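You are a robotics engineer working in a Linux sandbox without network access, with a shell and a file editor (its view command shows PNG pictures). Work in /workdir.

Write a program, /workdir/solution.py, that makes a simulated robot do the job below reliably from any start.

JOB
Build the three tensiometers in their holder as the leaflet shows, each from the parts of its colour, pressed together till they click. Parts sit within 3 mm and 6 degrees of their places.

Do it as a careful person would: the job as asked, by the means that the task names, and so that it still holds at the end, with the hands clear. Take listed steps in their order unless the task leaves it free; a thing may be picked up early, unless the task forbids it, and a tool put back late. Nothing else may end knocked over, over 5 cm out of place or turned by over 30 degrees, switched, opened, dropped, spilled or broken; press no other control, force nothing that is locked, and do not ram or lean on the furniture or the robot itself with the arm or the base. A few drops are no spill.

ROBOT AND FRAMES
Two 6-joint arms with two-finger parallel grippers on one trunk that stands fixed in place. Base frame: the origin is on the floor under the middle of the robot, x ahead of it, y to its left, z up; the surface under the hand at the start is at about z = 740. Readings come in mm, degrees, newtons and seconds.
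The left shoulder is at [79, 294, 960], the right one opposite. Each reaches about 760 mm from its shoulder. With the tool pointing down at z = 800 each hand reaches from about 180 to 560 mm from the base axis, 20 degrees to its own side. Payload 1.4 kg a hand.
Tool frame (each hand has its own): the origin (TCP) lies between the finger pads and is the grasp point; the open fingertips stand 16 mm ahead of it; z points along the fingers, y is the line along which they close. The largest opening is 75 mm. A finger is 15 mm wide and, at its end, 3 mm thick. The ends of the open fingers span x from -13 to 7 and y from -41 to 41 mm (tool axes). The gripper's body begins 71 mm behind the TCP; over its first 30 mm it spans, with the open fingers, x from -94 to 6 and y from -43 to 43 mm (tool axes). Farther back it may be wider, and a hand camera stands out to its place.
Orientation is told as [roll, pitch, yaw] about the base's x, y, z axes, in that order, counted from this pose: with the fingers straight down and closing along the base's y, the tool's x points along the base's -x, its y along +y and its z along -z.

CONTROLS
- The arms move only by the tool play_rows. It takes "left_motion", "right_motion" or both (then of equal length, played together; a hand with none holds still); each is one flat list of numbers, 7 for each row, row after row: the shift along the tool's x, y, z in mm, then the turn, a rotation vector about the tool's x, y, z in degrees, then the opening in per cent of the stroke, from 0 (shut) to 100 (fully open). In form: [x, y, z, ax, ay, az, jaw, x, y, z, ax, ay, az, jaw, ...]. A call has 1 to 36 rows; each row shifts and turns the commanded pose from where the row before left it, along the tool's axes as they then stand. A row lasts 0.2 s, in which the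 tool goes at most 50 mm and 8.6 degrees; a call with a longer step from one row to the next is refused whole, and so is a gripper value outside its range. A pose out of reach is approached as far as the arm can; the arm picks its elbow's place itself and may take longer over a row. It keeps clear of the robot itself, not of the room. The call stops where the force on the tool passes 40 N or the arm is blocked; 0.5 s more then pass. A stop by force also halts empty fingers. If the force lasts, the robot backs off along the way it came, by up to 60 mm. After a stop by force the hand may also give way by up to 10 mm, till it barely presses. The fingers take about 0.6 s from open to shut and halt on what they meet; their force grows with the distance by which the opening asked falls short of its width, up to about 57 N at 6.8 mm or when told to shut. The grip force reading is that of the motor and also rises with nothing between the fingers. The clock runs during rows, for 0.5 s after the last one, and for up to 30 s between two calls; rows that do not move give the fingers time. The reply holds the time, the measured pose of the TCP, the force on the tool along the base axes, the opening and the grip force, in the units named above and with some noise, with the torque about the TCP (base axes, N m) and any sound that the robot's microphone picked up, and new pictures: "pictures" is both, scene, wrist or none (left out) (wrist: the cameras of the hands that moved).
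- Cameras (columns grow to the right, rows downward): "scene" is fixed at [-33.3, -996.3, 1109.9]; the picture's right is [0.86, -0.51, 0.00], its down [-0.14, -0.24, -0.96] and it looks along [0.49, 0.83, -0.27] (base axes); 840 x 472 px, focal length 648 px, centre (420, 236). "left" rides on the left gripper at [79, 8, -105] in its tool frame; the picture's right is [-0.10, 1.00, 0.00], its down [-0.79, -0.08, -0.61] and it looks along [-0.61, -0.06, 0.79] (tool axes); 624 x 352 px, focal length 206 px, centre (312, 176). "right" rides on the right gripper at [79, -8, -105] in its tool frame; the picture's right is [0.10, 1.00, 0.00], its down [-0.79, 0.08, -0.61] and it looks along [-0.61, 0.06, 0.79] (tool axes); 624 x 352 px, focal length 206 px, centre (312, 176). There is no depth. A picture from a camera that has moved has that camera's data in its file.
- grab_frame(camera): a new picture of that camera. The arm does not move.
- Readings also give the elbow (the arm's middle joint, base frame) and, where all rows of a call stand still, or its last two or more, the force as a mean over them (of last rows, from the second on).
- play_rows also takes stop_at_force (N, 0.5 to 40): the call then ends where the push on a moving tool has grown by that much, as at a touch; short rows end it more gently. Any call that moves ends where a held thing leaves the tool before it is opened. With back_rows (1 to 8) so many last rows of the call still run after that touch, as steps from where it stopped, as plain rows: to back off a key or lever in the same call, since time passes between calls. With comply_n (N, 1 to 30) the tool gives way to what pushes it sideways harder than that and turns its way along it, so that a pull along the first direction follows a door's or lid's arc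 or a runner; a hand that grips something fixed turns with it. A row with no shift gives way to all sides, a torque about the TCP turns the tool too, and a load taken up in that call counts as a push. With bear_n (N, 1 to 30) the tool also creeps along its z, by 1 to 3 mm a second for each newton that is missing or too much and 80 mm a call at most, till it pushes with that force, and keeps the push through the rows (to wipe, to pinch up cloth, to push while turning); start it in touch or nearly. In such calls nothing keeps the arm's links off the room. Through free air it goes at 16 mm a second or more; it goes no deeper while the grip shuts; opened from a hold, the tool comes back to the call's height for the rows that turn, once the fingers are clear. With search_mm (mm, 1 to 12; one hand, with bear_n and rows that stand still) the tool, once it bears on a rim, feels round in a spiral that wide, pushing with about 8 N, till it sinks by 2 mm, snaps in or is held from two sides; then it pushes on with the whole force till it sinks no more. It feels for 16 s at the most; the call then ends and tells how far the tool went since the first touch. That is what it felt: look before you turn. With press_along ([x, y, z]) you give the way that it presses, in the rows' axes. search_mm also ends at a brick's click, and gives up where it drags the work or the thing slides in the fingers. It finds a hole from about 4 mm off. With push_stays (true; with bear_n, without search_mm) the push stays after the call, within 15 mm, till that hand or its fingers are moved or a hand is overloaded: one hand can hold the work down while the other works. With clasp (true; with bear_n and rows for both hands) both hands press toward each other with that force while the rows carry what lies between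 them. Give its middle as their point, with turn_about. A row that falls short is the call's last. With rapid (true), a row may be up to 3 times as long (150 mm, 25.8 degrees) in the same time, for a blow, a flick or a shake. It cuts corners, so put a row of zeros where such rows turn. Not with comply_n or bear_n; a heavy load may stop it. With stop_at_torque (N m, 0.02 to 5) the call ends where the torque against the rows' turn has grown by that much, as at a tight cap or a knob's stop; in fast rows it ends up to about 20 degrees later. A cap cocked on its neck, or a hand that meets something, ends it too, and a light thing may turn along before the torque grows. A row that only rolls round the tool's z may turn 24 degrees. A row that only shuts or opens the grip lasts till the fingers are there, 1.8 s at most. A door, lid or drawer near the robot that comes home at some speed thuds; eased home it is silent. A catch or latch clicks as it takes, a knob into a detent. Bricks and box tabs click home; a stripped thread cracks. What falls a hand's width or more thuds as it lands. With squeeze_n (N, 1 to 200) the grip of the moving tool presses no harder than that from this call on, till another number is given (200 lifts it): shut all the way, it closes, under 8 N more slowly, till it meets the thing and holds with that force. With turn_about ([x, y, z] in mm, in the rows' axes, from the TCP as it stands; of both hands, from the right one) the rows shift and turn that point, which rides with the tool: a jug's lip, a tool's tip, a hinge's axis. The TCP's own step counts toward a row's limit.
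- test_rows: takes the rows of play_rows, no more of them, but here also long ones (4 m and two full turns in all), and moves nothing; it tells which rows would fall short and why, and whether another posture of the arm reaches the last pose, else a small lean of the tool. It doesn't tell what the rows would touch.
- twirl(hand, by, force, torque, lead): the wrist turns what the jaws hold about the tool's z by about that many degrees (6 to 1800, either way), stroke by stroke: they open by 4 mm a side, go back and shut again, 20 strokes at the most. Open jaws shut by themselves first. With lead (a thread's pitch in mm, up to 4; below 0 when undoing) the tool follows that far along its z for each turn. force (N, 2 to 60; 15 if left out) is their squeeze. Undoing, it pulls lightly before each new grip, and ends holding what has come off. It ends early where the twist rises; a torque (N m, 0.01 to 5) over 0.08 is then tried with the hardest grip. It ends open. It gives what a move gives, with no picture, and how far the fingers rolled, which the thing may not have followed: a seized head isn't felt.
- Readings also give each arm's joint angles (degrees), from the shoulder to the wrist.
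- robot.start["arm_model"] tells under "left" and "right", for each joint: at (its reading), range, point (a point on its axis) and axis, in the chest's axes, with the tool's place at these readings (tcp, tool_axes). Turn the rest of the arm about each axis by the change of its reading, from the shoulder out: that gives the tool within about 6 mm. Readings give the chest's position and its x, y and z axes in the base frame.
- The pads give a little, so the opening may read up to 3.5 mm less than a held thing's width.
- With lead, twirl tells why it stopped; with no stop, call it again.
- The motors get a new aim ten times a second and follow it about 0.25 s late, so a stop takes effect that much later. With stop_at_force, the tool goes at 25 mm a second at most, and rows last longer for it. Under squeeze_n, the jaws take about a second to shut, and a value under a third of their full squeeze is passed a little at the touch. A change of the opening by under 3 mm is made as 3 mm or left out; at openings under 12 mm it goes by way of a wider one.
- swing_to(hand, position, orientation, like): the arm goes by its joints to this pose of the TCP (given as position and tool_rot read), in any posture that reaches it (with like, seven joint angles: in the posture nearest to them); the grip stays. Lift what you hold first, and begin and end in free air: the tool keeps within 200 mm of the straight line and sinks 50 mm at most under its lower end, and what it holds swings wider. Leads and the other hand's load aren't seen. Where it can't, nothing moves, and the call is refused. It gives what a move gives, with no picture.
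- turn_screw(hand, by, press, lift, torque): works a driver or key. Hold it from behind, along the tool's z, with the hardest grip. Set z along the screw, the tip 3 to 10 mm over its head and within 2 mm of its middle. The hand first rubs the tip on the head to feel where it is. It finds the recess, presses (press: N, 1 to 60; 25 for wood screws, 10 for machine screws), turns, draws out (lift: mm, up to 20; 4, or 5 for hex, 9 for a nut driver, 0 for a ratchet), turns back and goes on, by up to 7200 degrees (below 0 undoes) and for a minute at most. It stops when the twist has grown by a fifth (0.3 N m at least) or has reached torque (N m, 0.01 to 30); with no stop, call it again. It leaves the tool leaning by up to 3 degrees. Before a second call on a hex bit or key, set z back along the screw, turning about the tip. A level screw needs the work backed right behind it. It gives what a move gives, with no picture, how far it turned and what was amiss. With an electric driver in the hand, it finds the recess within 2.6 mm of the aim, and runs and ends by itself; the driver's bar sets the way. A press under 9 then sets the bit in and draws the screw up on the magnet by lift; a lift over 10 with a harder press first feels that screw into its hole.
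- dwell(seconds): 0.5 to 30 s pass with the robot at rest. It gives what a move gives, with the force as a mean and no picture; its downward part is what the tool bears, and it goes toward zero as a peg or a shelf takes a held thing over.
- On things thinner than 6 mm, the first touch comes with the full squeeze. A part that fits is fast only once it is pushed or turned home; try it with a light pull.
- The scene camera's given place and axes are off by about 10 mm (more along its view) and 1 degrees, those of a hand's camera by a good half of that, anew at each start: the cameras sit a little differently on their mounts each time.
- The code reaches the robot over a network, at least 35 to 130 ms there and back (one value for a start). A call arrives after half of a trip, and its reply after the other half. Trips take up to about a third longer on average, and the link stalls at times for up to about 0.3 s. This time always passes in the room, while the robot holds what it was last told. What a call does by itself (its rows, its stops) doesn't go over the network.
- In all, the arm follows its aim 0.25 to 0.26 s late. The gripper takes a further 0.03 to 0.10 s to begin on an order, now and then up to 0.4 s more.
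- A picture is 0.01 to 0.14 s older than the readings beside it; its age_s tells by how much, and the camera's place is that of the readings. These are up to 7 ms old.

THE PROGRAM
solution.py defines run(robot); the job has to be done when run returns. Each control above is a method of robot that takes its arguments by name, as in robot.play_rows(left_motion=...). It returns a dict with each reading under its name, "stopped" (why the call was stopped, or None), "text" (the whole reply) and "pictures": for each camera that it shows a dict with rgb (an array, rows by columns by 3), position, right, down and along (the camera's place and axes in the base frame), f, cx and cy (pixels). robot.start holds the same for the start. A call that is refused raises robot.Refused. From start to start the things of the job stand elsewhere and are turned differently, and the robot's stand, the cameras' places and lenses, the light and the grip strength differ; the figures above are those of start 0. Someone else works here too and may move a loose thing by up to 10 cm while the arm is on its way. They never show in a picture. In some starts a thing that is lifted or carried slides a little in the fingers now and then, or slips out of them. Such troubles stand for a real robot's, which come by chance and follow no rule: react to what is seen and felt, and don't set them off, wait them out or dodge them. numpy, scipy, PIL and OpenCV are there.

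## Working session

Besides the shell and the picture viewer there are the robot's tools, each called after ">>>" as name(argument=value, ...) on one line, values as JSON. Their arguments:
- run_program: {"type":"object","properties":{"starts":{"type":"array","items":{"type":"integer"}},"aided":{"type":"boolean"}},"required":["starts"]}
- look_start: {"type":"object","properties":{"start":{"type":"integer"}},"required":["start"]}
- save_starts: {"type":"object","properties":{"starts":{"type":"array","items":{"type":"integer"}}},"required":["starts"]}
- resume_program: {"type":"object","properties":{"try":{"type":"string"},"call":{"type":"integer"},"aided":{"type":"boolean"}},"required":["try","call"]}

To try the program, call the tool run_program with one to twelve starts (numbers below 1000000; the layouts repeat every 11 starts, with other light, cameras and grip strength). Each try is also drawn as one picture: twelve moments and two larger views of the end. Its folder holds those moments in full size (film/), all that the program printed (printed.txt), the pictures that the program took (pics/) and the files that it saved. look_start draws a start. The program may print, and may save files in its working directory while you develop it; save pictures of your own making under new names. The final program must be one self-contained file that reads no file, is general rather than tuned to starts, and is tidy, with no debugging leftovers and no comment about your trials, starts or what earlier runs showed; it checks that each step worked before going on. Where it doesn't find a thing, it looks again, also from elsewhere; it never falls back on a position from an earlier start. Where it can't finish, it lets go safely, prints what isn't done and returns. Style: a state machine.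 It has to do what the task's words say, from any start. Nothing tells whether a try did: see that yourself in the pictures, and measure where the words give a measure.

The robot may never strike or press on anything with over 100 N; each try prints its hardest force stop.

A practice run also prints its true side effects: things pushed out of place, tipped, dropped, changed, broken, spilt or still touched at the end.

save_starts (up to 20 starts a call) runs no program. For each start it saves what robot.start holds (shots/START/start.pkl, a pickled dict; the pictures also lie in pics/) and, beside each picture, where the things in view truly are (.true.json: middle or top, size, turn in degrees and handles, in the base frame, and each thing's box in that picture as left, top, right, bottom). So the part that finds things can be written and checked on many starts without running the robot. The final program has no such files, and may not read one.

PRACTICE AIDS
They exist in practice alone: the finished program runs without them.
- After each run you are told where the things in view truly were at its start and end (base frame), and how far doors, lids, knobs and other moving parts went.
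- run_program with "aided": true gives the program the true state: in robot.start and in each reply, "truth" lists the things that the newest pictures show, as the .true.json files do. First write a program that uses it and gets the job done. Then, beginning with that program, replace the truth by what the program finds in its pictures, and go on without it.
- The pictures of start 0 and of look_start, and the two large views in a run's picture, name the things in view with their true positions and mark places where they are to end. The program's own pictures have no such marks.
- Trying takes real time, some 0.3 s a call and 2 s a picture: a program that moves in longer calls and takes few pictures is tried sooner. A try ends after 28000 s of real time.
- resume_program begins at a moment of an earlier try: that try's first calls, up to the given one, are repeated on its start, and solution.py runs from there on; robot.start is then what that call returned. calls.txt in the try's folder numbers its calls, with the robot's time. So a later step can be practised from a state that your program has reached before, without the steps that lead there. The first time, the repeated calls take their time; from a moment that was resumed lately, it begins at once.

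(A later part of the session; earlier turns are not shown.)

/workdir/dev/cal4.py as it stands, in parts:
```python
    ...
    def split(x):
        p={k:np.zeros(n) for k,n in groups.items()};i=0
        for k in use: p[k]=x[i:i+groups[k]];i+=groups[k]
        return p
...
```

```bash
cd /workdir; cat src/b_bodies.py src/c_vision.py
```

```text
from a_geometry import *  #DEV


# ---------------------------------------------------------------- models of the things

NOTHING, GREEN, ORANGE, BLUE, BLACK, WHITE, GLASS, HOLE, DARK, WOOD, PAPER, OTHER = range(12)
COLOURS = {GREEN: "green", ORANGE: "orange", BLUE: "blue"}
STEPS = ("cup", "shaft", "collar", "tube", "gauge")
SHAFT_LENGTH = {GREEN: 70.0, ORANGE: 110.0, BLUE: 150.0}
SPIGOT, SOCKET_RADIUS, COLLAR_BORE = 11.0, 6.2, 11.0
BOARD = 12.0


def profile(kind, c):
    """A part as a stack of cylinders from its lower end: (from, to, radius, surface)."""
    if kind == "cup":
        return [(0, 38, 10.8, WHITE), (38, 65.3, 11.95, c), (65.3, 76, 5.5, WHITE)]
    if kind == "shaft":
        n = SHAFT_LENGTH[c]
        return [(0, 17.5, 12.9, c), (17.5, n - 10.8, 9.85, c), (n - 10.8, n, 5.5, WHITE)]
    if kind == "tube":
        return [(0, 16, 12.85, c), (16, 36, 10.6, GLASS), (36, 45.5, 12.85, c), (45.5, 56, 5.5, WHITE)]
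    if kind == "gauge":
        return [(0, 17.3, 12.85, c), (17.3, 32.3, 23.8, c), (32.3, 34, 23.5, WHITE)]
    return [(0, 11.2, 20.9, BLACK)]


class Box:
    """A solid for sight lines and clearance."""

    def __init__(self, T, low, high, surface=OTHER):
        low, high = np.array(low, float), np.array(high, float)
        self.T, self.half, self.surface = T @ pose((low + high) / 2), (high - low) / 2, surface
        self.extent = np.abs(self.T[:3, :3]) @ self.half

    def distance(self, points):
        d = np.abs((points - self.T[:3, 3]) @ self.T[:3, :3]) - self.half
        return norm(np.maximum(d, 0)) + np.minimum(d.max(-1), 0)

    def cast(self, eye, rays):
        o, d = (eye - self.T[:3, 3]) @ self.T[:3, :3], rays @ self.T[:3, :3]
        d = np.where(np.abs(d) < 1e-9, 1e-9, d)
        a, b = (-self.half - o) / d, (self.half - o) / d
        near, far = np.minimum(a, b).max(1), np.maximum(a, b).min(1)
        hit = (near < far) & (near > 0)
        return np.where(hit, near, np.inf), np.where(hit, self.surface, NOTHING)


class Cylinder:
    """A solid for clearance, along the z of its frame."""

    def __init__(self, T, low, high, radius):
        self.T, self.half, self.radius = T @ pose([0, 0, (low + high) / 2]), (high - low) / 2, radius
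        axis = self.T[:3, 2]
        self.extent = np.abs(axis) * self.half + radius * np.sqrt(np.maximum(1 - axis ** 2, 0))

    def distance(self, points):
        p = (points - self.T[:3, 3]) @ self.T[:3, :3]
        a, b = norm(p[:, :2]) - self.radius, np.abs(p[:, 2]) - self.half
        return np.hypot(np.maximum(a, 0), np.maximum(b, 0)) + np.minimum(np.maximum(a, b), 0)


def cast_all(things, eye, rays):
    """Depth and surface of the first thing that each ray meets."""
    depth, surface = np.full(len(rays), np.inf), np.zeros(len(rays), int)
    for thing in things:
        t, s = thing.cast(eye, rays)
        nearer = t < depth
        depth[nearer], surface[nearer] = t[nearer], s[nearer]
    return depth, surface


def line_samples(a, b, step, surface):
    """Points, directions and surfaces along a straight edge."""
    a, b = np.array(a, float), np.array(b, float)
    n = int(np.clip(norm(b - a) / step, 2, 24))
    t = (np.arange(n)[:, None] + 0.5) / n
    return a + t * (b - a), np.tile(unit(b - a), (n, 1)), np.full(n, surface)


def circle_samples(centre, radius, step, surface):
    n = int(np.clip(2 * np.pi * radius / step, 12, 56))
    a = np.arange(n) * 2 * np.pi / n
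    c, s = np.cos(a), np.sin(a)
    return centre + radius * np.c_[c, s, 0 * a], np.c_[-s, c, 0 * a], np.full(n, surface)


def loop_samples(corners, step, surface):
    return [line_samples(corners[i - 1], corners[i], step, surface) for i in range(len(corners))]


def box_samples(low, high, step, surface):
    corners = [(low[0], low[1]), (high[0], low[1]), (high[0], high[1]), (low[0], high[1])]
    return (loop_samples([(*c, low[2]) for c in corners], step, surface)
            + loop_samples([(*c, high[2]) for c in corners], step, surface)
            + [line_samples((*c, low[2]), (*c, high[2]), step, surface) for c in corners])


class Body:
    """A rigid thing with a pose that the cameras can refine."""

    middle = np.zeros(3)
    size = 0.0

    def __init__(self, T):
        self.T = T

    @property
    def centre(self):
        return carry(self.T, self.middle)

    @property
    def axis(self):
        return self.T[:3, 2]

    def move(self, step):
        self.T = nudged(self.T, step, self.centre)

    def cast(self, eye, rays):
        return cast_all(self.solids(), eye, rays)


class Part(Body):
    """One of the round parts; its frame is at the lower end, z toward the upper end."""

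    def __init__(self, kind, colour, T=np.eye(4)):
        super().__init__(T)
        self.kind, self.colour = kind, colour
        self.stack = np.array(profile(kind, colour), float)
        self.length, self.radius = self.stack[-1, 1], self.stack[:, 2].max()
        self.middle = np.array([0.0, 0.0, self.length / 2])
        self.size = float(np.hypot(self.length / 2, self.radius))
        self.bore = {"collar": COLLAR_BORE, "cup": 0.0}.get(kind, SOCKET_RADIUS)

    def __str__(self):
        return f"{COLOURS.get(self.colour, 'drip')} {self.kind}"

    def at(self, T):
        return Part(self.kind, self.colour, T)

    def point(self, height):
        return self.T[:3, 3] + height * self.axis

    def lowest(self):
        """Height of the part's lowest point."""
        ends = self.T[2, 3] + self.stack[:, :2] * self.axis[2]
        return float((ends.min(1) - self.stack[:, 2] * norm(self.axis[:2])).min())

    def solids(self):
        return [Cylinder(self.T, low, high, radius) for low, high, radius, _ in self.stack]

    def skin(self):
        """Points that cover the part's surface, in its own frame."""
        return np.vstack([circle_samples(z * UP, radius, 8.0, OTHER)[0] for low, high, radius, _ in self.stack
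                          for z in np.linspace(low, high, 2 + int((high - low) / 16))])

    def cast(self, eye, rays):
        o, d = (eye - self.T[:3, 3]) @ self.T[:3, :3], rays @ self.T[:3, :3]
        a = d[:, 0] ** 2 + d[:, 1] ** 2 + 1e-12
        closest = -(d[:, :2] @ o[:2]) / a
        miss = o[0] ** 2 + o[1] ** 2 - closest * closest * a
        inside = self.stack[:, 2] ** 2 - miss[:, None]
        half = np.sqrt(np.maximum(inside, 0) / a[:, None])
        dz = np.where(np.abs(d[:, 2:]) < 1e-9, 1e-9, d[:, 2:])
        low, high = (self.stack[:, 0] - o[2]) / dz, (self.stack[:, 1] - o[2]) / dz
        enter, leave = np.minimum(low, high), np.maximum(low, high)
        near = np.maximum(enter, closest[:, None] - half)
        hit = (inside > 0) & (near < np.minimum(leave, closest[:, None] + half)) & (near > 0)
        near = np.where(hit, near, np.inf)
        k = near.argmin(1)
        depth = near[np.arange(len(d)), k]
        surface = np.where(np.isfinite(depth), self.stack[k, 3], NOTHING).astype(int)
        if self.bore:
            half = np.sqrt(np.maximum(self.bore ** 2 - miss, 0) / a)
            in_bore = (depth == enter[:, 0]) & (np.abs(enter[:, 0] - closest) < half)
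            if self.kind == "collar":
                through = in_bore & (closest + half > leave[:, 0])
                depth = np.where(through, np.inf, np.where(in_bore, closest + half, depth))
                surface[through] = NOTHING
            else:
                surface[in_bore & (d[:, 2] > 0)] = OTHER
        return depth, surface

    def edges(self, eye, step):
        """Where the part's painted surface may end, seen from an eye in the part's frame."""
        away, toward = norm(eye[:2]), np.arctan2(eye[1], eye[0])
        found = []
        for k, (low, high, radius, surface) in enumerate(self.stack):
            if surface == self.colour and away > 1.05 * radius:
                for a in toward + np.arccos(radius / away) * np.array([1, -1]):
                    side = radius * np.array([np.cos(a), np.sin(a), 0])
                    found.append(line_samples(side + (low + 0.6) * UP, side + (high - 0.6) * UP, step, self.colour))
            for z, other in ((low, k - 1), (high, k + 1)):
                if surface == self.colour or (0 <= other < len(self.stack) and self.stack[other, 2] > radius):
                    found.append(circle_samples(z * UP, radius, step, self.colour))
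                if self.kind == "collar":
                    found.append(circle_samples(z * UP, self.bore, step, self.colour))
        return found


class Holder(Body):
    """The holder; its frame is on the bench under the middle hole, x away from the colour marks."""

    middle = np.array([0.0, 0.0, 25.0])
    size = 165.0
    TOP, HOLE_RADIUS, FLOOR = 44.0, 11.5, 12.0
    SLOT = {GREEN: 95.0, ORANGE: 0.0, BLUE: -95.0}
    BLOCK = ((-25.0, -135.0, BOARD), (25.0, 135.0, TOP))
    PLATE_MARK, FACE_MARK, MARK_HALF = (-42.0, -28.0), (17.0, 39.0), 22.0

    def solids(self):
        return [Box(self.T, *self.BLOCK, DARK), Box(self.T, (-45, -140, 0), (30, 140, BOARD)),
                Box(self.T, (-16, -163, 0), (10, 163, 8))]

    def mark(self, colour):
        return np.array([-31.0, self.SLOT[colour], 19.0])

    def cast(self, eye, rays):
        depth, surface = super().cast(eye, rays)
        x, y, z = carry(inverse(self.T), eye + np.minimum(depth, 1e5)[:, None] * rays).T
        on_plate = (np.abs(z - BOARD) < 0.01) & (x > self.PLATE_MARK[0]) & (x < self.PLATE_MARK[1])
        on_face = (np.abs(x - self.BLOCK[0][0]) < 0.01) & (z > self.FACE_MARK[0]) & (z < self.FACE_MARK[1])
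        for colour, slot in self.SLOT.items():
            surface[(on_plate | on_face) & (np.abs(y - slot) < self.MARK_HALF)] = colour
            surface[(np.abs(z - self.TOP) < 0.01) & (np.hypot(x, y - slot) < self.HOLE_RADIUS)] = HOLE
        return depth, surface

    def edges(self, eye, step):
        found = box_samples(*self.BLOCK, 2 * step, DARK)
        (x0, x1), (z0, z1), face = self.PLATE_MARK, self.FACE_MARK, self.BLOCK[0][0]
        for colour, slot in self.SLOT.items():
            a, b = slot - self.MARK_HALF, slot + self.MARK_HALF
            found += loop_samples([(x0, a, BOARD), (x1, a, BOARD), (x1, b, BOARD), (x0, b, BOARD)], 2 * step, colour)
            found += loop_samples([(face, a, z0), (face, a, z1), (face, b, z1), (face, b, z0)], 2 * step, colour)
            found.append(circle_samples(np.array([0, slot, self.TOP]), self.HOLE_RADIUS, 1.5 * step, HOLE))
        return found


FINGER_TIP = [(7, 0.15, 16), (-6.4, 0, 16), (7, 2.7, 16), (-6.4, 2.7, 16),
              (7, 0, -10.7), (-28.3, 0.9, -10.7), (7, 7.4, -10.7), (-28.3, 7.4, -10.7)]
FINGER_ROOT = FINGER_TIP[4:] + [(-55, 1.9, -43), (7.4, 22.1, -47.1), (9, 26.5, -57), (9, 26.5, -64),
                                (9, 0, -64), (-55, 26, -64), (-55, 2, -64)]
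FINGER_EDGES = [((-11, 0.2, 10.4), (-37.3, 1.3, -21.6), -1), ((7, 3.4, 12), (7, 6.7, -6.7), 1),
                ((7, 8.6, -13.6), (7.4, 20.9, -44.2), 1), ((7, 0.9, 16), (7, 2.0, 16), 0)]
PALM = [(x, y, z) for x, z in ((9, -69), (9, -95), (-94, -69), (-94, -130)) for y in (-45, 45)]


def finger_points(points, side, opening):
    return (np.array(points, float) + [0, opening / 2, 0]) * [1, side, 1]
from b_bodies import *  #DEV


# ---------------------------------------------------------------- pictures and edge fitting

class View:
    """One picture with its camera pose and maps that tell which surface each pixel may show."""

    def __init__(self, picture, rig, light=None):
        self.rig, self.rgb = rig, picture["rgb"].astype(np.float32)
        self.f, self.c = picture["f"], np.array([picture["cx"], picture["cy"]]) - 0.5
        u, _, vt = np.linalg.svd(np.c_[picture["right"], picture["down"], picture["along"]])
        self.given = pose(picture["position"], u @ vt)
        self.height, self.width = self.rgb.shape[:2]
        self.hidden = np.zeros((self.height, self.width), np.uint8)
        self.play = np.zeros(6)
        self.place()
        self.light, self.maps = light, {}

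    def place(self):
        self.T = self.rig.camera(self, self.rig.values, self.play)

    @property
    def eye(self):
        return self.T[:3, 3]

    def project(self, points):
        P = (points - self.eye) @ self.T[:3, :3]
        return self.c + self.f * P[..., :2] / np.maximum(P[..., 2:], 1e-3), P[..., 2]

    def rays(self, uv):
        return np.c_[(uv - self.c) / self.f, np.ones(len(uv))] @ self.T[:3, :3].T

    def on_plane(self, uv, z):
        rays = self.rays(np.atleast_2d(uv))
        return self.eye + rays * (z - self.eye[2]) / np.minimum(rays[:, 2:], -1e-3)

    def shows(self, uv, border=3):
        ok = ((uv > border) & (uv < [self.width - 1 - border, self.height - 1 - border])).all(-1)
        i = np.rint(uv[ok]).astype(int)
        ok[ok] = self.hidden[i[:, 1], i[:, 0]] == 0
        return ok

    def hide(self, points, pad):
        """Masks the convex hull of some points."""
        uv, depth = self.project(points)
        if (depth > 1).sum() >= 3:
            hull = cv2.convexHull(np.rint(np.clip(uv[depth > 1], -4000, 4000)).astype(np.int32))
            cv2.fillConvexPoly(self.hidden, hull, 1)
            cv2.polylines(self.hidden, [hull], True, 1, 2 * pad + 1)

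    def hide_gripper(self, opening):
        tool = self.T @ inverse(self.rig.mount())
        self.hide(carry(tool, PALM), 3)
        for side in (1, -1):
            self.hide(carry(tool, finger_points(FINGER_TIP, side, opening)), 2)
            self.hide(carry(tool, finger_points(FINGER_ROOT, side, opening)), 3)
        bar = grid([9, -5], [-opening / 2 - 20, max(opening / 2, 38 - opening / 2)], [-57, -70])
        self.hide(carry(tool, bar * [1, -SIDE[self.rig.hand], 1]), 3)

    def classify(self):
        """Takes the bare bench as neutral grey and works out the surface maps."""
        uv, depth = self.project(grid(np.arange(330, 660, 8), np.arange(-520, 360, 8), [TABLE]))
        i = np.rint(uv[self.shows(uv) & (depth > 0)]).astype(int)
        seen = self.rgb[i[:, 1], i[:, 0]]
        if len(seen) > 300 or self.light is None:
            tint = np.log((seen[:, [0, 2]] + 4) / (seen[:, 1:2] + 4))
            grey = (np.abs(tint - [0.07, -0.19]) < 0.22).all(1) & (seen[:, 1] > 0.6 * np.percentile(seen[:, 1], 75))
            if grey.sum() > 0.4 * len(seen) or self.light is None:
                self.light = np.median(seen[grey] if grey.any() else seen, 0)
        r, g, b = np.moveaxis(np.log(self.rgb * (128 / self.light) + 8), 2, 0)
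        red, blue = r - g, b - g
        bright = np.log(self.rgb.mean(2) * (128 / self.light.mean()) + 8) - np.float32(np.log(136))
        lit = ramp(np.maximum(np.maximum(r, g), b), 3.3, 3.7)
        tint = np.maximum(np.abs(red), 0.6 * np.abs(blue))
        self.maps = {GREEN: ramp(np.minimum(-red, 0.1 - blue), 0.16, 0.4) * lit,
                     ORANGE: ramp(red, 0.41, 0.57) * lit,
                     BLUE: ramp(np.minimum(blue, (blue - red) / 1.7), 0.24, 0.44) * lit,
                     BLACK: ramp(bright, -0.6, -0.95) * ramp(tint, 0.4, 0.25),
                     WHITE: ramp(bright, 0.0, 0.25) * ramp(tint, 0.25, 0.15),
                     WOOD: ramp(red, 0.1, 0.18) * ramp(red, 0.55, 0.43) * ramp(blue, -0.15, -0.27) * lit,
                     OTHER: ramp(tint, 0.14, 0.08) * ramp(np.abs(bright + 0.1), 0.55, 0.4),
                     DARK: -bright / 0.55}
        return self

    def sample(self, image, uv):
        uv = uv.astype(np.float32)
        return cv2.remap(image, uv[..., 0], uv[..., 1], cv2.INTER_LINEAR, borderMode=cv2.BORDER_REPLICATE)

    def locate(self, uv, normals, surfaces, reach):
        """Seeks along each normal where the surface ends; gives offsets in pixels and which were found."""
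        d = np.arange(-reach - 2.5, reach + 2.6, 0.5)
        lines = uv[:, None] + d[:, None] * normals[:, None]
        values = np.zeros(lines.shape[:2])
        for surface in np.unique(surfaces):
            image = self.maps[DARK if surface in (BLACK, HOLE, PAPER) else surface]
            values[surfaces == surface] = self.sample(image, lines[surfaces == surface]) * (-1.5 if surface == PAPER else 1)
        total = np.cumsum(np.c_[np.zeros(len(values)), values], 1)
        j = np.arange(5, len(d) - 5)
        gain = (total[:, j] - total[:, j - 5] - total[:, j + 6] + total[:, j + 1]) / 5
        gain = np.minimum(gain, 0.8 + 0.2 * gain)
        best = (gain - 0.15 * (d[j] / reach) ** 2).argmax(1)
        offset, found = d[j][best], gain[np.arange(len(best)), best] > 0.35
        across = np.arange(-2.5, 2.6, 0.5)
        for _ in range(2):
            strip = self.sample(self.rgb, uv[:, None] + (offset[:, None] + across)[..., None] * normals[:, None])
            outer = strip[:, -2:].mean(1)
            jump = strip[:, :2].mean(1) - outer
            contrast = (jump * jump).sum(1) + 1e-6
            share = ((strip - outer[:, None]) * jump[:, None]).sum(2) / contrast[:, None]
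            offset = offset + np.clip(0.5 * (share[:, 2:-2] - 0.5).sum(1), -1.2, 1.2)
        return offset, found & (contrast > 150) & self.shows(uv + offset[:, None] * normals)

    def normals(self, points, directions):
        uv = self.project(points)[0]
        t = unit(self.project(points + 0.2 * directions)[0] - uv)
        return np.c_[-t[:, 1], t[:, 0]]

    def in_front(self, body, things):
        """Those things that may stand in the line of sight to a body."""
        to_body = body.centre - self.eye
        near = []
        for thing in things:
            to_thing = thing.centre - self.eye
            spread = np.degrees(np.arcsin(min(body.size / norm(to_body), 1)) + np.arcsin(min(thing.size / norm(to_thing), 1)))
            if thing is not body and norm(to_thing) - thing.size < norm(to_body) + body.size \
                    and angle(to_body, to_thing) < spread:
                near.append(thing)
        return near


class Sighting:
    """Points on a body's edges and the places in a picture where those edges were found."""

    NOISE, BIAS, SHIFT, ENOUGH = 0.3, 0.18, 0.08, 20

    def __init__(self, view, body, points, uv, normals, surfaces, reach):
        offset, found = view.locate(uv, normals, surfaces, reach)
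        self.view, self.body, self.expected, self.surfaces = view, body, len(points), surfaces[found]
        self.points, self.normals = points[found], normals[found]
        self.uv = (uv + offset[:, None] * normals)[found]

    @classmethod
    def of(cls, view, body, things, reach):
        centre, depth = view.project(body.centre)
        if depth < 20 or (np.abs(centre - view.c) > view.c + 2.5 * view.f * body.size / depth).any():
            return None
        local = carry(inverse(body.T), view.eye)
        points, directions, surfaces = map(np.concatenate, zip(*body.edges(local, 2.5 * depth / view.f)))
        world = carry(body.T, points)
        uv, depth = view.project(world)
        ok = view.shows(uv) & (depth > 25)
        if ok.sum() < 5:
            return None
        points, uv, depth, surfaces = points[ok], uv[ok], depth[ok], surfaces[ok]
        n = view.normals(world[ok], directions[ok] @ body.T[:3, :3].T)
        probes = np.vstack([uv + k * n for k in (0, -0.3, 0.3, -2, 2)])
        t, met = cast_all([body] + view.in_front(body, things), view.eye, view.rays(probes))
        t, met = t.reshape(5, -1), met.reshape(5, -1)
        inner = met == surfaces
        dark = np.isin(met[1:3], (BLACK, HOLE, DARK)).all(0) & (surfaces == DARK)
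        marked = np.isin(met[1:3], tuple(COLOURS)).any(0) & (surfaces == DARK)
        ok = ((np.maximum(t[1], t[2]) > depth - 2.5) & (t[0] > depth - 4) & (np.abs(t[1:3] - depth).min(0) < 8)
              & (inner[1] != inner[2]) & (inner[1] == inner[3]) & (inner[2] == inner[4]) & ~dark & ~marked)
        if ok.sum() < 5:
            return None
        n[inner[2]] *= -1
        return cls(view, body, points[ok], uv[ok], n[ok], surfaces[ok], reach)

    def errors(self):
        return ((self.view.project(carry(self.body.T, self.points))[0] - self.uv) * self.normals).sum(1)

    def agreeing(self):
        return int((np.abs(self.errors()) < 1.0).sum())

    def equations(self, centre, reach):
        """Normal equations for a shift of the body and a turn of it about the centre."""
        view, n = self.view, self.normals
        world = carry(self.body.T, self.points)
        P = (world - view.eye) @ view.T[:3, :3]
        slope = np.c_[n, -(n * P[:, :2]).sum(1) / P[:, 2]] * (view.f / P[:, 2:]) @ view.T[:3, :3].T
        J = np.c_[slope, np.radians(np.cross(world - centre, slope)), np.ones(len(n)), n]
        r = self.errors()
        scale = self.NOISE + 0.3 * max(reach - 2, 0)
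        w = 1 / (scale ** 2 + 0.6 * r ** 2) / max(1.0, len(r) / self.ENOUGH / (1 + self.body.size // 100 * 2))
        H, g = J.T @ (J * w[:, None]), J.T @ (r * w)
        K = H[:6, 6:] @ np.linalg.inv(H[6:, 6:] + np.diag(np.array([self.BIAS, self.SHIFT, self.SHIFT]) ** -2))
        return H[:6, :6] - K @ H[6:, :6], g[:6] - K @ g[6:]


def fit_body(body, views, covariance, reaches, things=()):
    """Fits one body to pictures whose camera poses are known; gives (agreeing, expected, covariance)."""
    prior, moved, seen = np.linalg.inv(covariance), np.zeros(6), []
    H = prior
    for reach in reaches:
        seen = [s for s in (Sighting.of(v, body, things, reach) for v in views) if s]
        for _ in range(2):
            terms = [s.equations(body.centre, reach) for s in seen]
            H = prior + sum(t[0] for t in terms)
            step = -np.linalg.solve(H, prior @ moved + sum(t[1] for t in terms))
            body.move(step)
            moved += step
    return sum(s.agreeing() for s in seen), sum(s.expected for s in seen), np.linalg.inv(H)


def spread(shift, turn, frame=np.eye(3)):
    """A pose covariance from standard deviations along and about the axes of a frame."""
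    C = np.zeros((6, 6))
    C[:3, :3] = frame @ np.diag(np.broadcast_to(shift, 3) ** 2.0) @ frame.T
    C[3:, 3:] = frame @ np.diag(np.broadcast_to(turn, 3) ** 2.0) @ frame.T
    return C


def fit_mount(rig, views, opening):
    """Finds how a hand's camera sits on it from the outline of the fingers; gives values and covariance."""
    rows = [(*line_samples(*finger_points([a, b], side, opening), 2.5, DARK), np.full(1, side * outward))
            for side in (1, -1) for a, b, outward in FINGER_EDGES]
    points, directions, surfaces = (np.concatenate([r[k] for r in rows]) for k in range(3))
    outward = np.concatenate([np.repeat(r[3], len(r[0])) for r in rows])
    sigma = rig.SPREAD[rig.MOUNT]
    fingers, best = Body(None), (-1, None, None)

    def sight(view, reach):
        view.T = np.eye(4)
        world = carry(fingers.T, points)
        n = view.normals(world, directions @ fingers.T[:3, :3].T)
        n *= np.sign(np.where(outward == 0, -n[:, 1], n[:, 0] * outward))[:, None]
        return Sighting(view, fingers, points, view.project(world)[0], n, surfaces, reach)

    for start in grid([-5, 0, 5], [-6, 0, 6], [-9, 0, 9]):
        values = np.r_[start, 0, 0, 0]
        for reach in (8, 5, 3, 2, 2):
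            fingers.T = inverse(rig.given_mount @ pose(values[:3], rotation(values[3:])))
            seen = [sight(v, reach) for v in views]
            terms = [s.equations(np.zeros(3), reach) for s in seen]
            H = np.diag(sigma ** -2) + sum(t[0] for t in terms) / len(views)
            values = values - np.linalg.solve(H, values / sigma ** 2 - sum(t[1] for t in terms) / len(views))
        share = sum(s.agreeing() for s in seen) / sum(s.expected for s in seen)
        if share > best[0]:
            best = (share, values, np.linalg.inv(H))
    for view in views:
        view.place()
    return best


class Estimator:
    """Joint Gaussian estimate of the rigs' errors and of the poses of the bodies on the bench."""

    def __init__(self, rigs):
        self.items, self.P = [], np.zeros((0, 0))
        for rig in rigs:
            self.put(rig, np.diag(rig.SPREAD ** 2))

    @property
    def bodies(self):
        return [item for item in self.items if isinstance(item, Body)]

    def span(self, item):
        sizes = [6 if isinstance(i, Body) else len(i.values) for i in self.items]
        k = self.items.index(item)
        return np.arange(sum(sizes[:k]), sum(sizes[:k + 1]))

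    def drop(self, item):
        if item in self.items:
            gone = self.span(item)
            self.P = np.delete(np.delete(self.P, gone, 0), gone, 1)
            self.items.remove(item)

    def put(self, item, covariance):
        self.drop(item)
        self.items.append(item)
        n = len(self.P)
        self.P = np.pad(self.P, (0, len(covariance)))
        self.P[n:, n:] = covariance

    def loosen(self, item, covariance):
        self.P[np.ix_(self.span(item), self.span(item))] += covariance

    def update(self, views, reaches, things=(), only=None, commit=True):
        """Adjusts everything to some pictures; gives each body's (agreeing, expected) edge counts."""
        n = len(self.P)
        prior = np.diag(np.concatenate([np.zeros(n)] + [v.rig.PLAY ** -2 for v in views]))
        prior[:n, :n] = np.linalg.inv(self.P)
        spans = {item: self.span(item) for item in self.items}
        moved, H, seen = np.concatenate([np.zeros(n)] + [v.play for v in views]), prior, []
        for reach in reaches:
            seen = [[s for s in (Sighting.of(v, b, [*self.bodies, *things], reach) for b in only or self.bodies) if s]
                    for v in views]
            for _ in range(2):
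                H, g = prior.copy(), prior @ moved
                for k, view in enumerate(views):
                    self.gather(view, seen[k], reach, spans, n + 6 * k + np.arange(6), H, g)
                step = -np.linalg.solve(H, g)
                moved += step
                for item, span in spans.items():
                    item.move(step[span])
                for k, view in enumerate(views):
                    view.play = moved[n + 6 * k:n + 6 * k + 6].copy()
                    view.place()
        if commit:
            self.P = np.linalg.inv(H)[:n, :n]
            self.P = (self.P + self.P.T) / 2
        counts = {}
        for s in itertools.chain(*seen):
            counts[s.body] = counts.get(s.body, 0) + np.array([s.agreeing(), s.expected])
        return counts

    @staticmethod
    def gather(view, sightings, reach, spans, play_span, H, g):
        rig, m = view.rig, len(view.rig.values)
        probe = 1e-3 * np.eye(m + 6)
        camera = difference(rig.camera(view, rig.values + probe[:, :m], view.play + probe[:, m:]), view.T).T / 1e-3
        for s in sightings:
            if (len(s.points) if reach > 2 else s.agreeing()) < 0.45 * s.expected:
                continue
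            Hs, gs = s.equations(s.body.centre, reach)
            J = -camera
            J[:3] += np.radians(np.cross(J[3:].T, s.body.centre - view.eye)).T
            J = np.c_[J, np.eye(6)]
            span = np.r_[spans[rig], play_span, spans[s.body]]
            H[np.ix_(span, span)] += J.T @ Hs @ J
            g[span] += J.T @ gs
```

```bash
cd /workdir; cat dev/bot.py dev/tools.py dev/e1.py dev/sheet.py; cat solution.py | head -80
```

```text
import pickle, time, numpy as np
from kin import *
np.set_printoptions(precision=2, suppress=True, linewidth=170)
class Bot:
    def __init__(s, robot):
        s.r = robot; s.last = robot.start; s.log = [('start', {}, robot.start, None)]
        s.cmd = {h: s.read(h) for h in SIDE}; s.jaw = {h: 100.0 if s.last[h+'_width']>70 else 0.0 for h in SIDE}
    def read(s, h, r=None):
        r = r or s.last
        return pose(r[h + '_position'], rpy2R(r[h + '_tool_rot']))
    def call(s, name, **k):
        t = time.time(); r = getattr(s.r, name)(**k)
        if 'left_position' in r: s.last = r
        s.log.append((name, k, {**s.last, **r}, {h: s.cmd[h].copy() for h in SIDE})); s.dt = time.time() - t
        return r
    def save(s): pickle.dump(s.log, open('log.pkl', 'wb'))
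    def rows(s, h, Ts, still=0, **k):
        rows = []; C = s.cmd[h]
        for T in Ts:
            D = np.linalg.inv(C) @ T; rows.append([*D[:3, 3], *np.degrees(logr(D[:3, :3])), s.jaw[h]]); C = T
        rows += [[0] * 6 + [s.jaw[h]]] * still
        s.cmd[h] = C
        for i in range(0, len(rows), 36):
            kk = dict(k)
            if i + 36 < len(rows): kk.pop('pictures', None)
            r = s.call('play_rows', **{h + '_motion': [float(x) for x in np.ravel(rows[i:i + 36])]}, **kk)
            if r['stopped']: print('STOPPED', r['stopped']); break
        return r
    def line(s, h, T, step=40, astep=7, **k):
        C = s.cmd[h]; w = logr(C[:3, :3].T @ T[:3, :3]); d = T[:3, 3] - C[:3, 3]
        n = max(1, int(np.ceil(max(np.linalg.norm(d) / step, np.degrees(np.linalg.norm(w)) / astep))))
        return s.rows(h, [pose(C[:3, 3] + d * i / n, C[:3, :3] @ rv(w * i / n)) for i in range(1, n + 1)], **k)
    def shift(s, h, d, **k):
        T = s.cmd[h].copy(); T[:3, 3] += d; return s.line(h, T, **k)
    def grip(s, h, jaw, **k):
        s.jaw[h] = float(jaw); return s.rows(h, [], still=k.pop('still', 1), **k)
    def err(s, h, T=None):
        T = s.cmd[h] if T is None else T; M = s.read(h)
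        return np.r_[M[:3, 3] - T[:3, 3], np.degrees(logr(M[:3, :3] @ T[:3, :3].T))]
    def show(s, h, tag=''):
        qc = ik(h, s.cmd[h]); q = ik(h, s.read(h))
        print(tag, 't%.1f' % s.last['clock'], s.read(h)[:3, 3], 'err', s.err(h), 'dq', None if qc is None or q is None else q - qc, 'F', s.last[h + '_contact_force'], 'w', s.last[h + '_width'], 'dt%.1f' % s.dt)
import sys,pickle,time,glob; sys.path.insert(0,'/workdir/src')
from c_vision import *
from sheet import sheet,pics
np.set_printoptions(precision=2,suppress=True,linewidth=200)
def draw(view,bodies,scale=2,flip=True,mask=False):
    im=view.rgb.astype(np.uint8).copy()
    if mask: im[view.hidden>0,0]=120
    im=cv2.resize(im,None,fx=scale,fy=scale,interpolation=cv2.INTER_CUBIC)
    for b in bodies:
        s=Sighting.of(view,b,bodies,2)
        if s is None: continue
        local=carry(inverse(b.T),view.eye)
        for u,e in zip(view.project(carry(b.T,s.points))[0],s.errors()):
            x,y=np.rint((u+.5)*scale-.5).astype(int); im[y:y+2,x:x+2]=(255,0,255) if abs(e)<1 else (255,255,0)
    return im[::-1,::-1] if flip and isinstance(view.rig,ArmModel) else im
from tools import *
_,B0,_=pickle.load(open('/tmp/BA.pkl','rb'))
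B=[Part(b.kind,b.colour,b.T) for b in B0]
rigs={h:ArmModel(h) for h in SIDE}; est=Estimator(rigs.values())
V=[];P=[p for p in pics('005_start3') if p[1]!='scene']
for n,cam,p,r in P:
    v=View(p,rigs[cam],next((w.light for w in V[::-1] if w.rig is rigs[cam]),None)); v.hide_gripper(75); v.classify(); v.hidden[:]=0; V.append(v)
t=time.time()
for h in SIDE:
    sh,val,C=fit_mount(rigs[h],[v for v in V if v.rig is rigs[h]][:2],75); print(h,sh,val,np.sqrt(np.diag(C)),time.time()-t)
    rigs[h].values[22:]=val; P0=np.diag(rigs[h].SPREAD**2); P0[22:,22:]=C; est.put(rigs[h],P0)
rigs['left'].values[:6]=[-.2,1,.4,.2,1.5,-1.4]; rigs['right'].values[:6]=[.15,.1,.2,-.3,-1.4,-2.3]
for v in V: v.place(); v.hide_gripper(75)
H=Holder(pose([515,-110,740])); est.put(H,spread([5,5,.05],[.02,.02,2]))
for b in B: est.put(b,spread([.3,.3,.2],[.3,.3,.3] if b.axis[2]>.9 else 1))
t=time.time();c=est.update(V,(8,6,4,3,2,2));print(time.time()-t)
for h in SIDE: print(h,rigs[h].values,'\n',np.sqrt(np.diag(est.P))[est.span(rigs[h])],'\n play',np.std([v.play for v in V if v.rig is rigs[h]],0))
print(H.centre,rotvec(H.T[:3,:3]));print([tuple(x.tolist()) for x in c.values()])
pickle.dump((V,B,H,rigs,est),open('/tmp/E1.pkl','wb'))
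sheet([draw(V[i],B+[H],1.5,mask=True) for i in (9,12,20,42)],'../v/a.png',2)
print([v.light[1] for v in V])
import sys,pickle,numpy as np,cv2
def sheet(ims,out,cols=3,scale=1.0,labels=None):
    ims=[cv2.resize(i,None,fx=scale,fy=scale,interpolation=cv2.INTER_CUBIC if scale>1 else cv2.INTER_AREA) if scale!=1 else i.copy() for i in ims]
    H=max(i.shape[0] for i in ims);W=max(i.shape[1] for i in ims)
    S=np.zeros((H*((len(ims)+cols-1)//cols),W*cols,3),np.uint8)
    for n,i in enumerate(ims):
        i=np.ascontiguousarray(i)
        if labels is not None: cv2.putText(i,str(labels[n]),(4,16),0,0.55,(255,255,0),2)
        S[n//cols*H:n//cols*H+i.shape[0],n%cols*W:n%cols*W+i.shape[1]]=i
    cv2.imwrite(out,S[...,::-1])
def pics(run):
    L=pickle.load(open(f'/workdir/runs/{run}/log.pkl','rb'));out=[]
    for n,(name,k,r,c) in enumerate(L):
        for cam,p in r.get('pictures',{}).items(): out.append((n,cam,p,r))
    return out
import sys; sys.path.insert(0,'/workdir/dev')
from bot import *
def run(robot):
    b=Bot(robot)
    b.line('left',pose([300,450,1000],toolR(20,20)))
    h='right'
    for jaw in (100,30):
        for yaw in (-29,16,61,-74,-119):
            b.jaw[h]=jaw
            b.line(h,pose(np.array([290,-450,850])+toolR(yaw)@[44,0,0],toolR(yaw)),still=3,pictures='scene')
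    b.line(h,pose([450,-480,1000],toolR(-20,60)))
    b.line('left',pose([450,380,1020],toolR(0,60)))
    for h in ('left','right'):
        for jaw in (100,80,60,35,0,35,100):
            b.grip(h,jaw,still=4,pictures='wrist'); print(h,jaw,b.last[h+'_width'],b.last[h+'_grasp_force'])
    b.save()
```

View /workdir/start0/pics/000_scene.png

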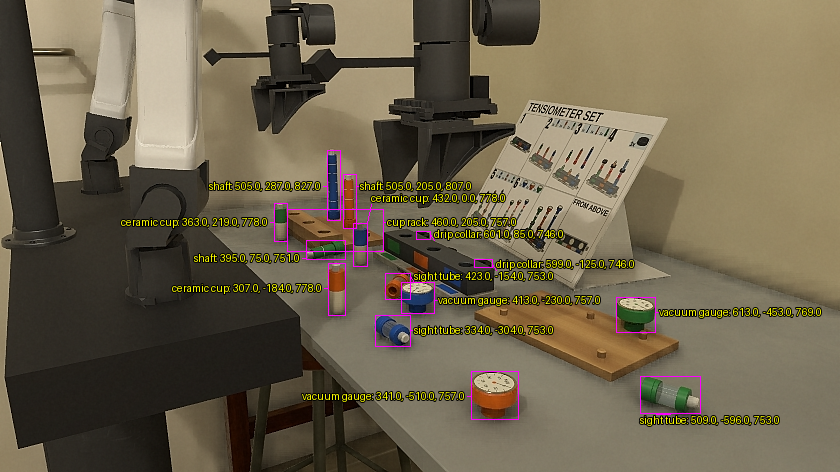

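```bash
cd /workdir; cat dev/kin.py; python -c "
import json,glob
for s in range(11):
    seen={}
    for f in glob.glob(f'shots/{s}/pics/*.true.json'):
        d=json.load(open(f))
        if s==3 and 'scene' in f: print(json.dumps(d)[:900])
"; ls shots/3/pics; ls runs
```

```text
import numpy as np
from scipy.spatial.transform import Rotation as Rot

DOWN = np.diag([-1.0, 1.0, -1.0])
def unit(v):
    v = np.asarray(v, float); return v / (np.linalg.norm(v) + 1e-12)
def rv(v): return Rot.from_rotvec(np.asarray(v, float)).as_matrix()
def logr(R): return Rot.from_matrix(R).as_rotvec()
def rpy2R(r): return Rot.from_euler('xyz', r, degrees=True).as_matrix() @ DOWN
def R2rpy(R): return Rot.from_matrix(R @ DOWN).as_euler('xyz', degrees=True)
def pose(p, R):
    T = np.eye(4); T[:3, :3] = R; T[:3, 3] = p; return T
def toolR(yaw, tilt=0.0, roll=0.0):
    return rv([0, 0, np.radians(yaw)]) @ rv([0, -np.radians(tilt), 0]) @ DOWN @ rv([0, 0, np.radians(roll)])

SIDE = {'left': 1.0, 'right': -1.0}
LO = np.array([-148.0, -88, 2, -88, -88, -118]); HI = np.array([148.0, 118, 175, 88, 88, 118])
FORE = np.hypot(245.0, 60.0); FORE_A = np.degrees(np.arctan2(60.0, 245.0))
def Rx(a): c, s = np.cos(np.radians(a)), np.sin(np.radians(a)); return np.array([[1, 0, 0], [0, c, -s], [0, s, c]])
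def Ry(a): c, s = np.cos(np.radians(a)), np.sin(np.radians(a)); return np.array([[c, 0, s], [0, 1, 0], [-s, 0, c]])
def Rz(a): c, s = np.cos(np.radians(a)), np.sin(np.radians(a)); return np.array([[c, -s, 0], [s, c, 0], [0, 0, 1]])
def joints(hand, r):
    s = SIDE[hand]
    return np.array([-s * r[0], r[1], r[3], r[4], s * (r[5] - 90), -s * r[6]])
def unjoints(hand, q):
    s = SIDE[hand]
    return [-s * q[0], q[1], 0.0, q[2], q[3], s * q[4] + 90, -s * q[5]]
def chain(hand, q):
    R1 = Rz(q[0]); b = np.array([60.0, 300 * SIDE[hand], 960.0])
    sh = b + R1 @ [20, 0, 0]
    el = sh + R1 @ Ry(q[1]) @ [0, 0, 264]
    w4 = el + R1 @ Ry(q[1] + q[2] - 90) @ [245, 0, 60]
    R4 = R1 @ Ry(q[1] + q[2] + q[3] - 180)
    w5 = w4 + R4 @ [0, 0, -74]
    R = R4 @ Rx(q[4]) @ DOWN @ Rz(q[5])
    return [b, sh, el, w4, w5, w5], [R1[:, 2], R1[:, 1], R1[:, 1], R1[:, 1], R4[:, 0], R[:, 2]], pose(w5 + R @ [44, 0, 166.3], R)
def fk(hand, q): return chain(hand, q)[2]
def ik(hand, T):
    R = T[:3, :3]; w5 = T[:3, 3] - R @ [44, 0, 166.3] - [60.0, 300 * SIDE[hand], 960.0]
    a1 = np.degrees(np.arctan2(w5[1], w5[0])); R1 = Rz(a1)
    z = R1.T @ R[:, 2]
    a5 = np.degrees(np.arcsin(np.clip(z[1], -1, 1)))
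    pit = np.degrees(np.arctan2(-z[0], -z[2]))
    w4 = R1.T @ w5 - Ry(pit) @ [0, 0, -74] - [20, 0, 0]
    d = np.hypot(w4[0], w4[2])
    c = (d * d - 264 ** 2 - FORE ** 2) / (2 * 264 * FORE)
    if abs(c) > 1: return None
    bend = np.arccos(c)
    q2 = np.degrees(np.arctan2(w4[0], w4[2]) - np.arctan2(FORE * np.sin(bend), 264 + FORE * np.cos(bend)))
    q3 = np.degrees(bend) + FORE_A
    q4 = (pit + 180 - q2 - q3 + 180) % 360 - 180
    M = (R1 @ Ry(pit) @ Rx(a5) @ DOWN).T @ R
    return np.array([a1, q2, q3, q4, a5, np.degrees(np.arctan2(M[1, 0], M[0, 0]))])
def margin(hand, T):
    q = ik(hand, T)
    if q is None: return -99.0
    return min((q - LO).min(), (HI - q).min(), q[2] - FORE_A)
{"time_s": 0.0, "things": [{"name": "ceramic cup", "centre": [345.0, 353.0, 778.0], "size": [24.0, 24.0, 76.0], "yaw": 119.0, "tilt": 0, "foot_top_z": [740.0, 816.0], "box": [159, 251, 187, 273]}, {"name": "drip collar", "centre": [324.0, 111.0, 746.0], "size": [42.0, 42.0, 12.0], "yaw": -93.0, "tilt": 0, "foot_top_z": [740.0, 752.0], "box": [309, 276, 336, 302]}, {"name": "ceramic cup", "centre": [484.0, 236.0, 790.0], "size": [24.0, 24.0, 76.0], "yaw": 36.0, "tilt": 0, "foot_top_z": [752.0, 828.0], "box": [243, 171, 265, 196]}, {"name": "drip collar", "centre": [364.0, -73.0, 746.0], "size": [42.0, 42.0, 12.0], "yaw": -48.0, "tilt": 0, "foot_top_z": [740.0, 752.0], "box": [423, 259, 448, 285]}, {"name": "ceramic cup", "centre": [473.0, -153.0, 790.0], "size": [24.0, 24.0, 76.0], "yaw": -166.0, "tilt": 0, "foot_top_z": [752.0, 828.0], "box": [480, 191, 498, 217]}, {"name": "drip collar"
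000_left.json
000_left.png
000_left.true.json
000_right.json
000_right.png
000_right.true.json
000_scene.json
000_scene.png
000_scene.true.json
002_start1
003_start0
004_start3
005_start3
006_start0
```

```bash
cd /workdir; cat > dev/lay.py <<'E'
import json,glob,sys
def things(s):
    seen={}
    for k in range(s,31,11):
      for f in glob.glob(f'/workdir/shots/{k}/pics/*.true.json'):
        for t in json.load(open(f))['things']:
            seen[(t['name'],round(t['centre'][0]/8),round(t['centre'][1]/8))]=t
      break
    return sorted(seen.values(),key=lambda t:t['name'])
if __name__=='__main__':
  for s in map(int,sys.argv[1:]):
    print(s,' | '.join('%s%s %d,%d,%d y%d t%d'%(t['name'].split()[-1][:5],int(max(t['size'])) if t['name']=='shaft' else '',*t['centre'],t['yaw'],t['tilt']) for t in things(s)))
E
python dev/lay.py 0 1 2 3 4 5 6 7 8 9 10
```

```text
0 cup 363,219,778 y-122 t0 | cup 307,-184,778 y151 t0 | cup 432,0,778 y-153 t0 | rack 460,205,757 y-90 t0 | colla 601,85,746 y-52 t0 | colla 587,-34,746 y60 t0 | colla 599,-125,746 y-23 t0 | shaft70 395,75,751 y113 t94 | shaft110 505,205,807 y-90 t0 | shaft150 505,287,827 y-90 t0 | tube 509,-596,753 y-67 t90 | tube 423,-154,753 y43 t90 | tube 334,-304,753 y-86 t90 | gauge 613,-453,769 y40 t0 | gauge 341,-510,757 y70 t0 | gauge 413,-230,757 y-9 t0
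1 cup 487,44,778 y62 t0 | cup 550,353,778 y-140 t0 | cup 335,32,778 y125 t0 | rack 491,199,757 y-97 t0 | colla 301,23,746 y11 t0 | colla 578,-290,746 y-93 t0 | colla 393,-143,746 y-31 t0 | shaft70 444,-136,751 y-173 t94 | shaft110 535,193,807 y-97 t0 | shaft150 545,274,827 y-97 t0 | tube 575,-485,753 y102 t90 | tube 410,-246,753 y31 t90 | tube 358,-364,753 y-112 t90 | gauge 357,-571,757 y-76 t0 | gauge 569,-197,757 y155 t0 | gauge 283,-340,757 y-113 t0
2 cup 345,-113,752 y-173 t88 | cup 375,-308,752 y-50 t88 | cup 375,-71,778 y78 t0 | rack 550,100,757 y-115 t0 | colla 362,-171,746 y-73 t0 | colla 371,48,746 y51 t0 | colla 390,-398,746 y135 t0 | shaft70 490,-197,751 y-131 t94 | shaft110 591,81,807 y-115 t0 | shaft150 625,156,827 y-115 t0 | tube 683,-318,753 y175 t90 | tube 636,-245,753 y30 t90 | tube 427,-401,753 y-172 t90 | gauge 440,-284,757 y-142 t180 | gauge 496,-586,769 y-31 t0 | gauge 512,-362,760 y-33 t59
3 cup 345,353,778 y119 t0 | cup 484,236,790 y36 t0 | cup 473,-153,790 y-166 t0 | rack 491,249,757 y-87 t0 | colla 324,111,746 y-93 t0 | colla 364,-73,746 y-48 t0 | colla 410,-274,746 y68 t0 | shaft70 423,-23,751 y155 t94 | shaft110 536,251,807 y-87 t0 | shaft150 531,333,827 y-87 t0 | tube 314,-366,753 y-142 t90 | tube 302,-442,753 y-150 t90 | tube 593,-193,753 y101 t90 | gauge 352,-170,757 y142 t0 | gauge 572,-344,757 y-161 t0 | gauge 437,-406,769 y143 t0
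4 cup 308,229,778 y3 t0 | cup 498,54,790 y87 t0 | cup 467,349,778 y-99 t0 | rack 454,163,757 y-82 t0 | colla 403,-103,746 y-21 t0 | colla 614,-102,746 y172 t0 | colla 416,-37,746 y-7 t0 | shaft70 367,151,751 y153 t94 | shaft110 499,170,807 y-82 t0 | shaft150 487,251,827 y-82 t0 | tube 564,-308,753 y13 t90 | tube 563,-473,753 y-60 t90 | tube 491,-459,753 y85 t90 | gauge 284,-221,757 y45 t0 | gauge 373,-430,769 y-179 t0 | gauge 365,-260,757 y6 t0
5 cup 565,130,778 y-130 t0 | cup 473,79,778 y175 t0 | cup 351,306,778 y-35 t0 | rack 460,205,757 y-90 t0 | colla 312,-115,746 y20 t0 | colla 389,-56,746 y-132 t0 | colla 407,47,746 y109 t0 | shaft70 460,372,751 y48 t94 | shaft110 505,205,807 y-90 t0 | shaft150 505,287,827 y-90 t0 | tube 356,-563,753 y46 t90 | tube 357,-79,753 y4 t90 | tube 340,-325,753 y-152 t90 | gauge 343,-494,757 y100 t0 | gauge 413,-401,769 y53 t0 | gauge 573,-332,757 y-133 t0
6 cup 393,241,778 y160 t0 | cup 429,-120,752 y109 t88 | cup 361,161,778 y-146 t0 | rack 580,74,757 y-106 t0 | colla 436,-363,746 y142 t0 | colla 374,51,746 y-5 t0 | colla 361,-143,746 y152 t0 | shaft70 422,-72,751 y-47 t94 | shaft110 623,62,807 y-106 t0 | shaft150 646,141,827 y-106 t0 | tube 450,-559,765 y2 t90 | tube 493,-707,753 y34 t90 | tube 423,-499,759 y-169 t114 | gauge 470,-265,757 y134 t0 | gauge 654,-329,757 y130 t0 | gauge 649,-184,757 y-114 t0
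7 cup 480,313,790 y64 t0 | cup 287,114,778 y-51 t0 | cup 493,457,752 y174 t88 | colla 330,-49,746 y106 t0 | colla 425,-59,746 y167 t0 | colla 591,17,746 y-69 t0 | board 460,-375,750 y-90 t0 | shaft70 598,91,751 y-95 t94 | shaft110 519,276,807 y-101 t0 | shaft150 534,357,827 y-101 t0 | tube 563,-247,753 y-107 t90 | tube 351,-117,753 y117 t90 | tube 516,-385,765 y-52 t90 | gauge 311,-423,757 y-126 t0 | gauge 450,-240,760 y176 t59 | gauge 339,-321,757 y-95 t0
8 cup 386,68,778 y76 t0 | cup 588,37,778 y5 t0 | cup 462,334,778 y172 t0 | colla 342,133,746 y35 t0 | colla 598,-57,746 y48 t0 | colla 640,-379,746 y79 t0 | board 460,-425,750 y-90 t0 | shaft70 525,389,751 y34 t94 | shaft110 633,278,807 y-62 t0 | shaft150 595,351,827 y-62 t0 | tube 263,-445,753 y-165 t90 | tube 339,-506,753 y168 t90 | tube 344,-556,753 y-96 t90 | gauge 592,-295,757 y-83 t0 | gauge 450,-418,769 y-168 t0 | gauge 394,-106,757 y-87 t0
9 cup 580,71,778 y-75 t0 | cup 278,44,778 y129 t0 | cup 570,212,778 y-163 t0 | rack 410,155,757 y-106 t0 | colla 302,-256,746 y-1 t0 | colla 293,-353,746 y-115 t0 | colla 315,-40,746 y-49 t0 | shaft70 282,-173,751 y122 t94 | shaft110 453,143,807 y-106 t0 | shaft150 476,221,827 y-106 t0 | tube 427,-239,753 y-2 t90 | tube 381,-211,753 y-110 t90 | tube 340,-424,753 y-28 t90 | gauge 348,-562,757 y103 t0 | gauge 519,-629,757 y-170 t0 | gauge 433,-309,757 y65 t0
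10 cup 671,76,778 y80 t0 | cup 549,-218,752 y6 t88 | cup 555,318,778 y45 t0 | rack 481,204,757 y-102 t0 | colla 410,-185,746 y-134 t0 | colla 531,-160,746 y-90 t0 | colla 459,12,746 y11 t0 | shaft70 418,338,751 y-178 t94 | shaft110 525,195,807 y-102 t0 | shaft150 542,275,827 y-102 t0 | tube 683,-485,753 y145 t90 | tube 680,-357,753 y90 t90 | tube 465,-259,753 y134 t90 | gauge 389,-216,757 y160 t0 | gauge 457,-487,757 y64 t0 | gauge 411,-366,757 y-4 t0
```

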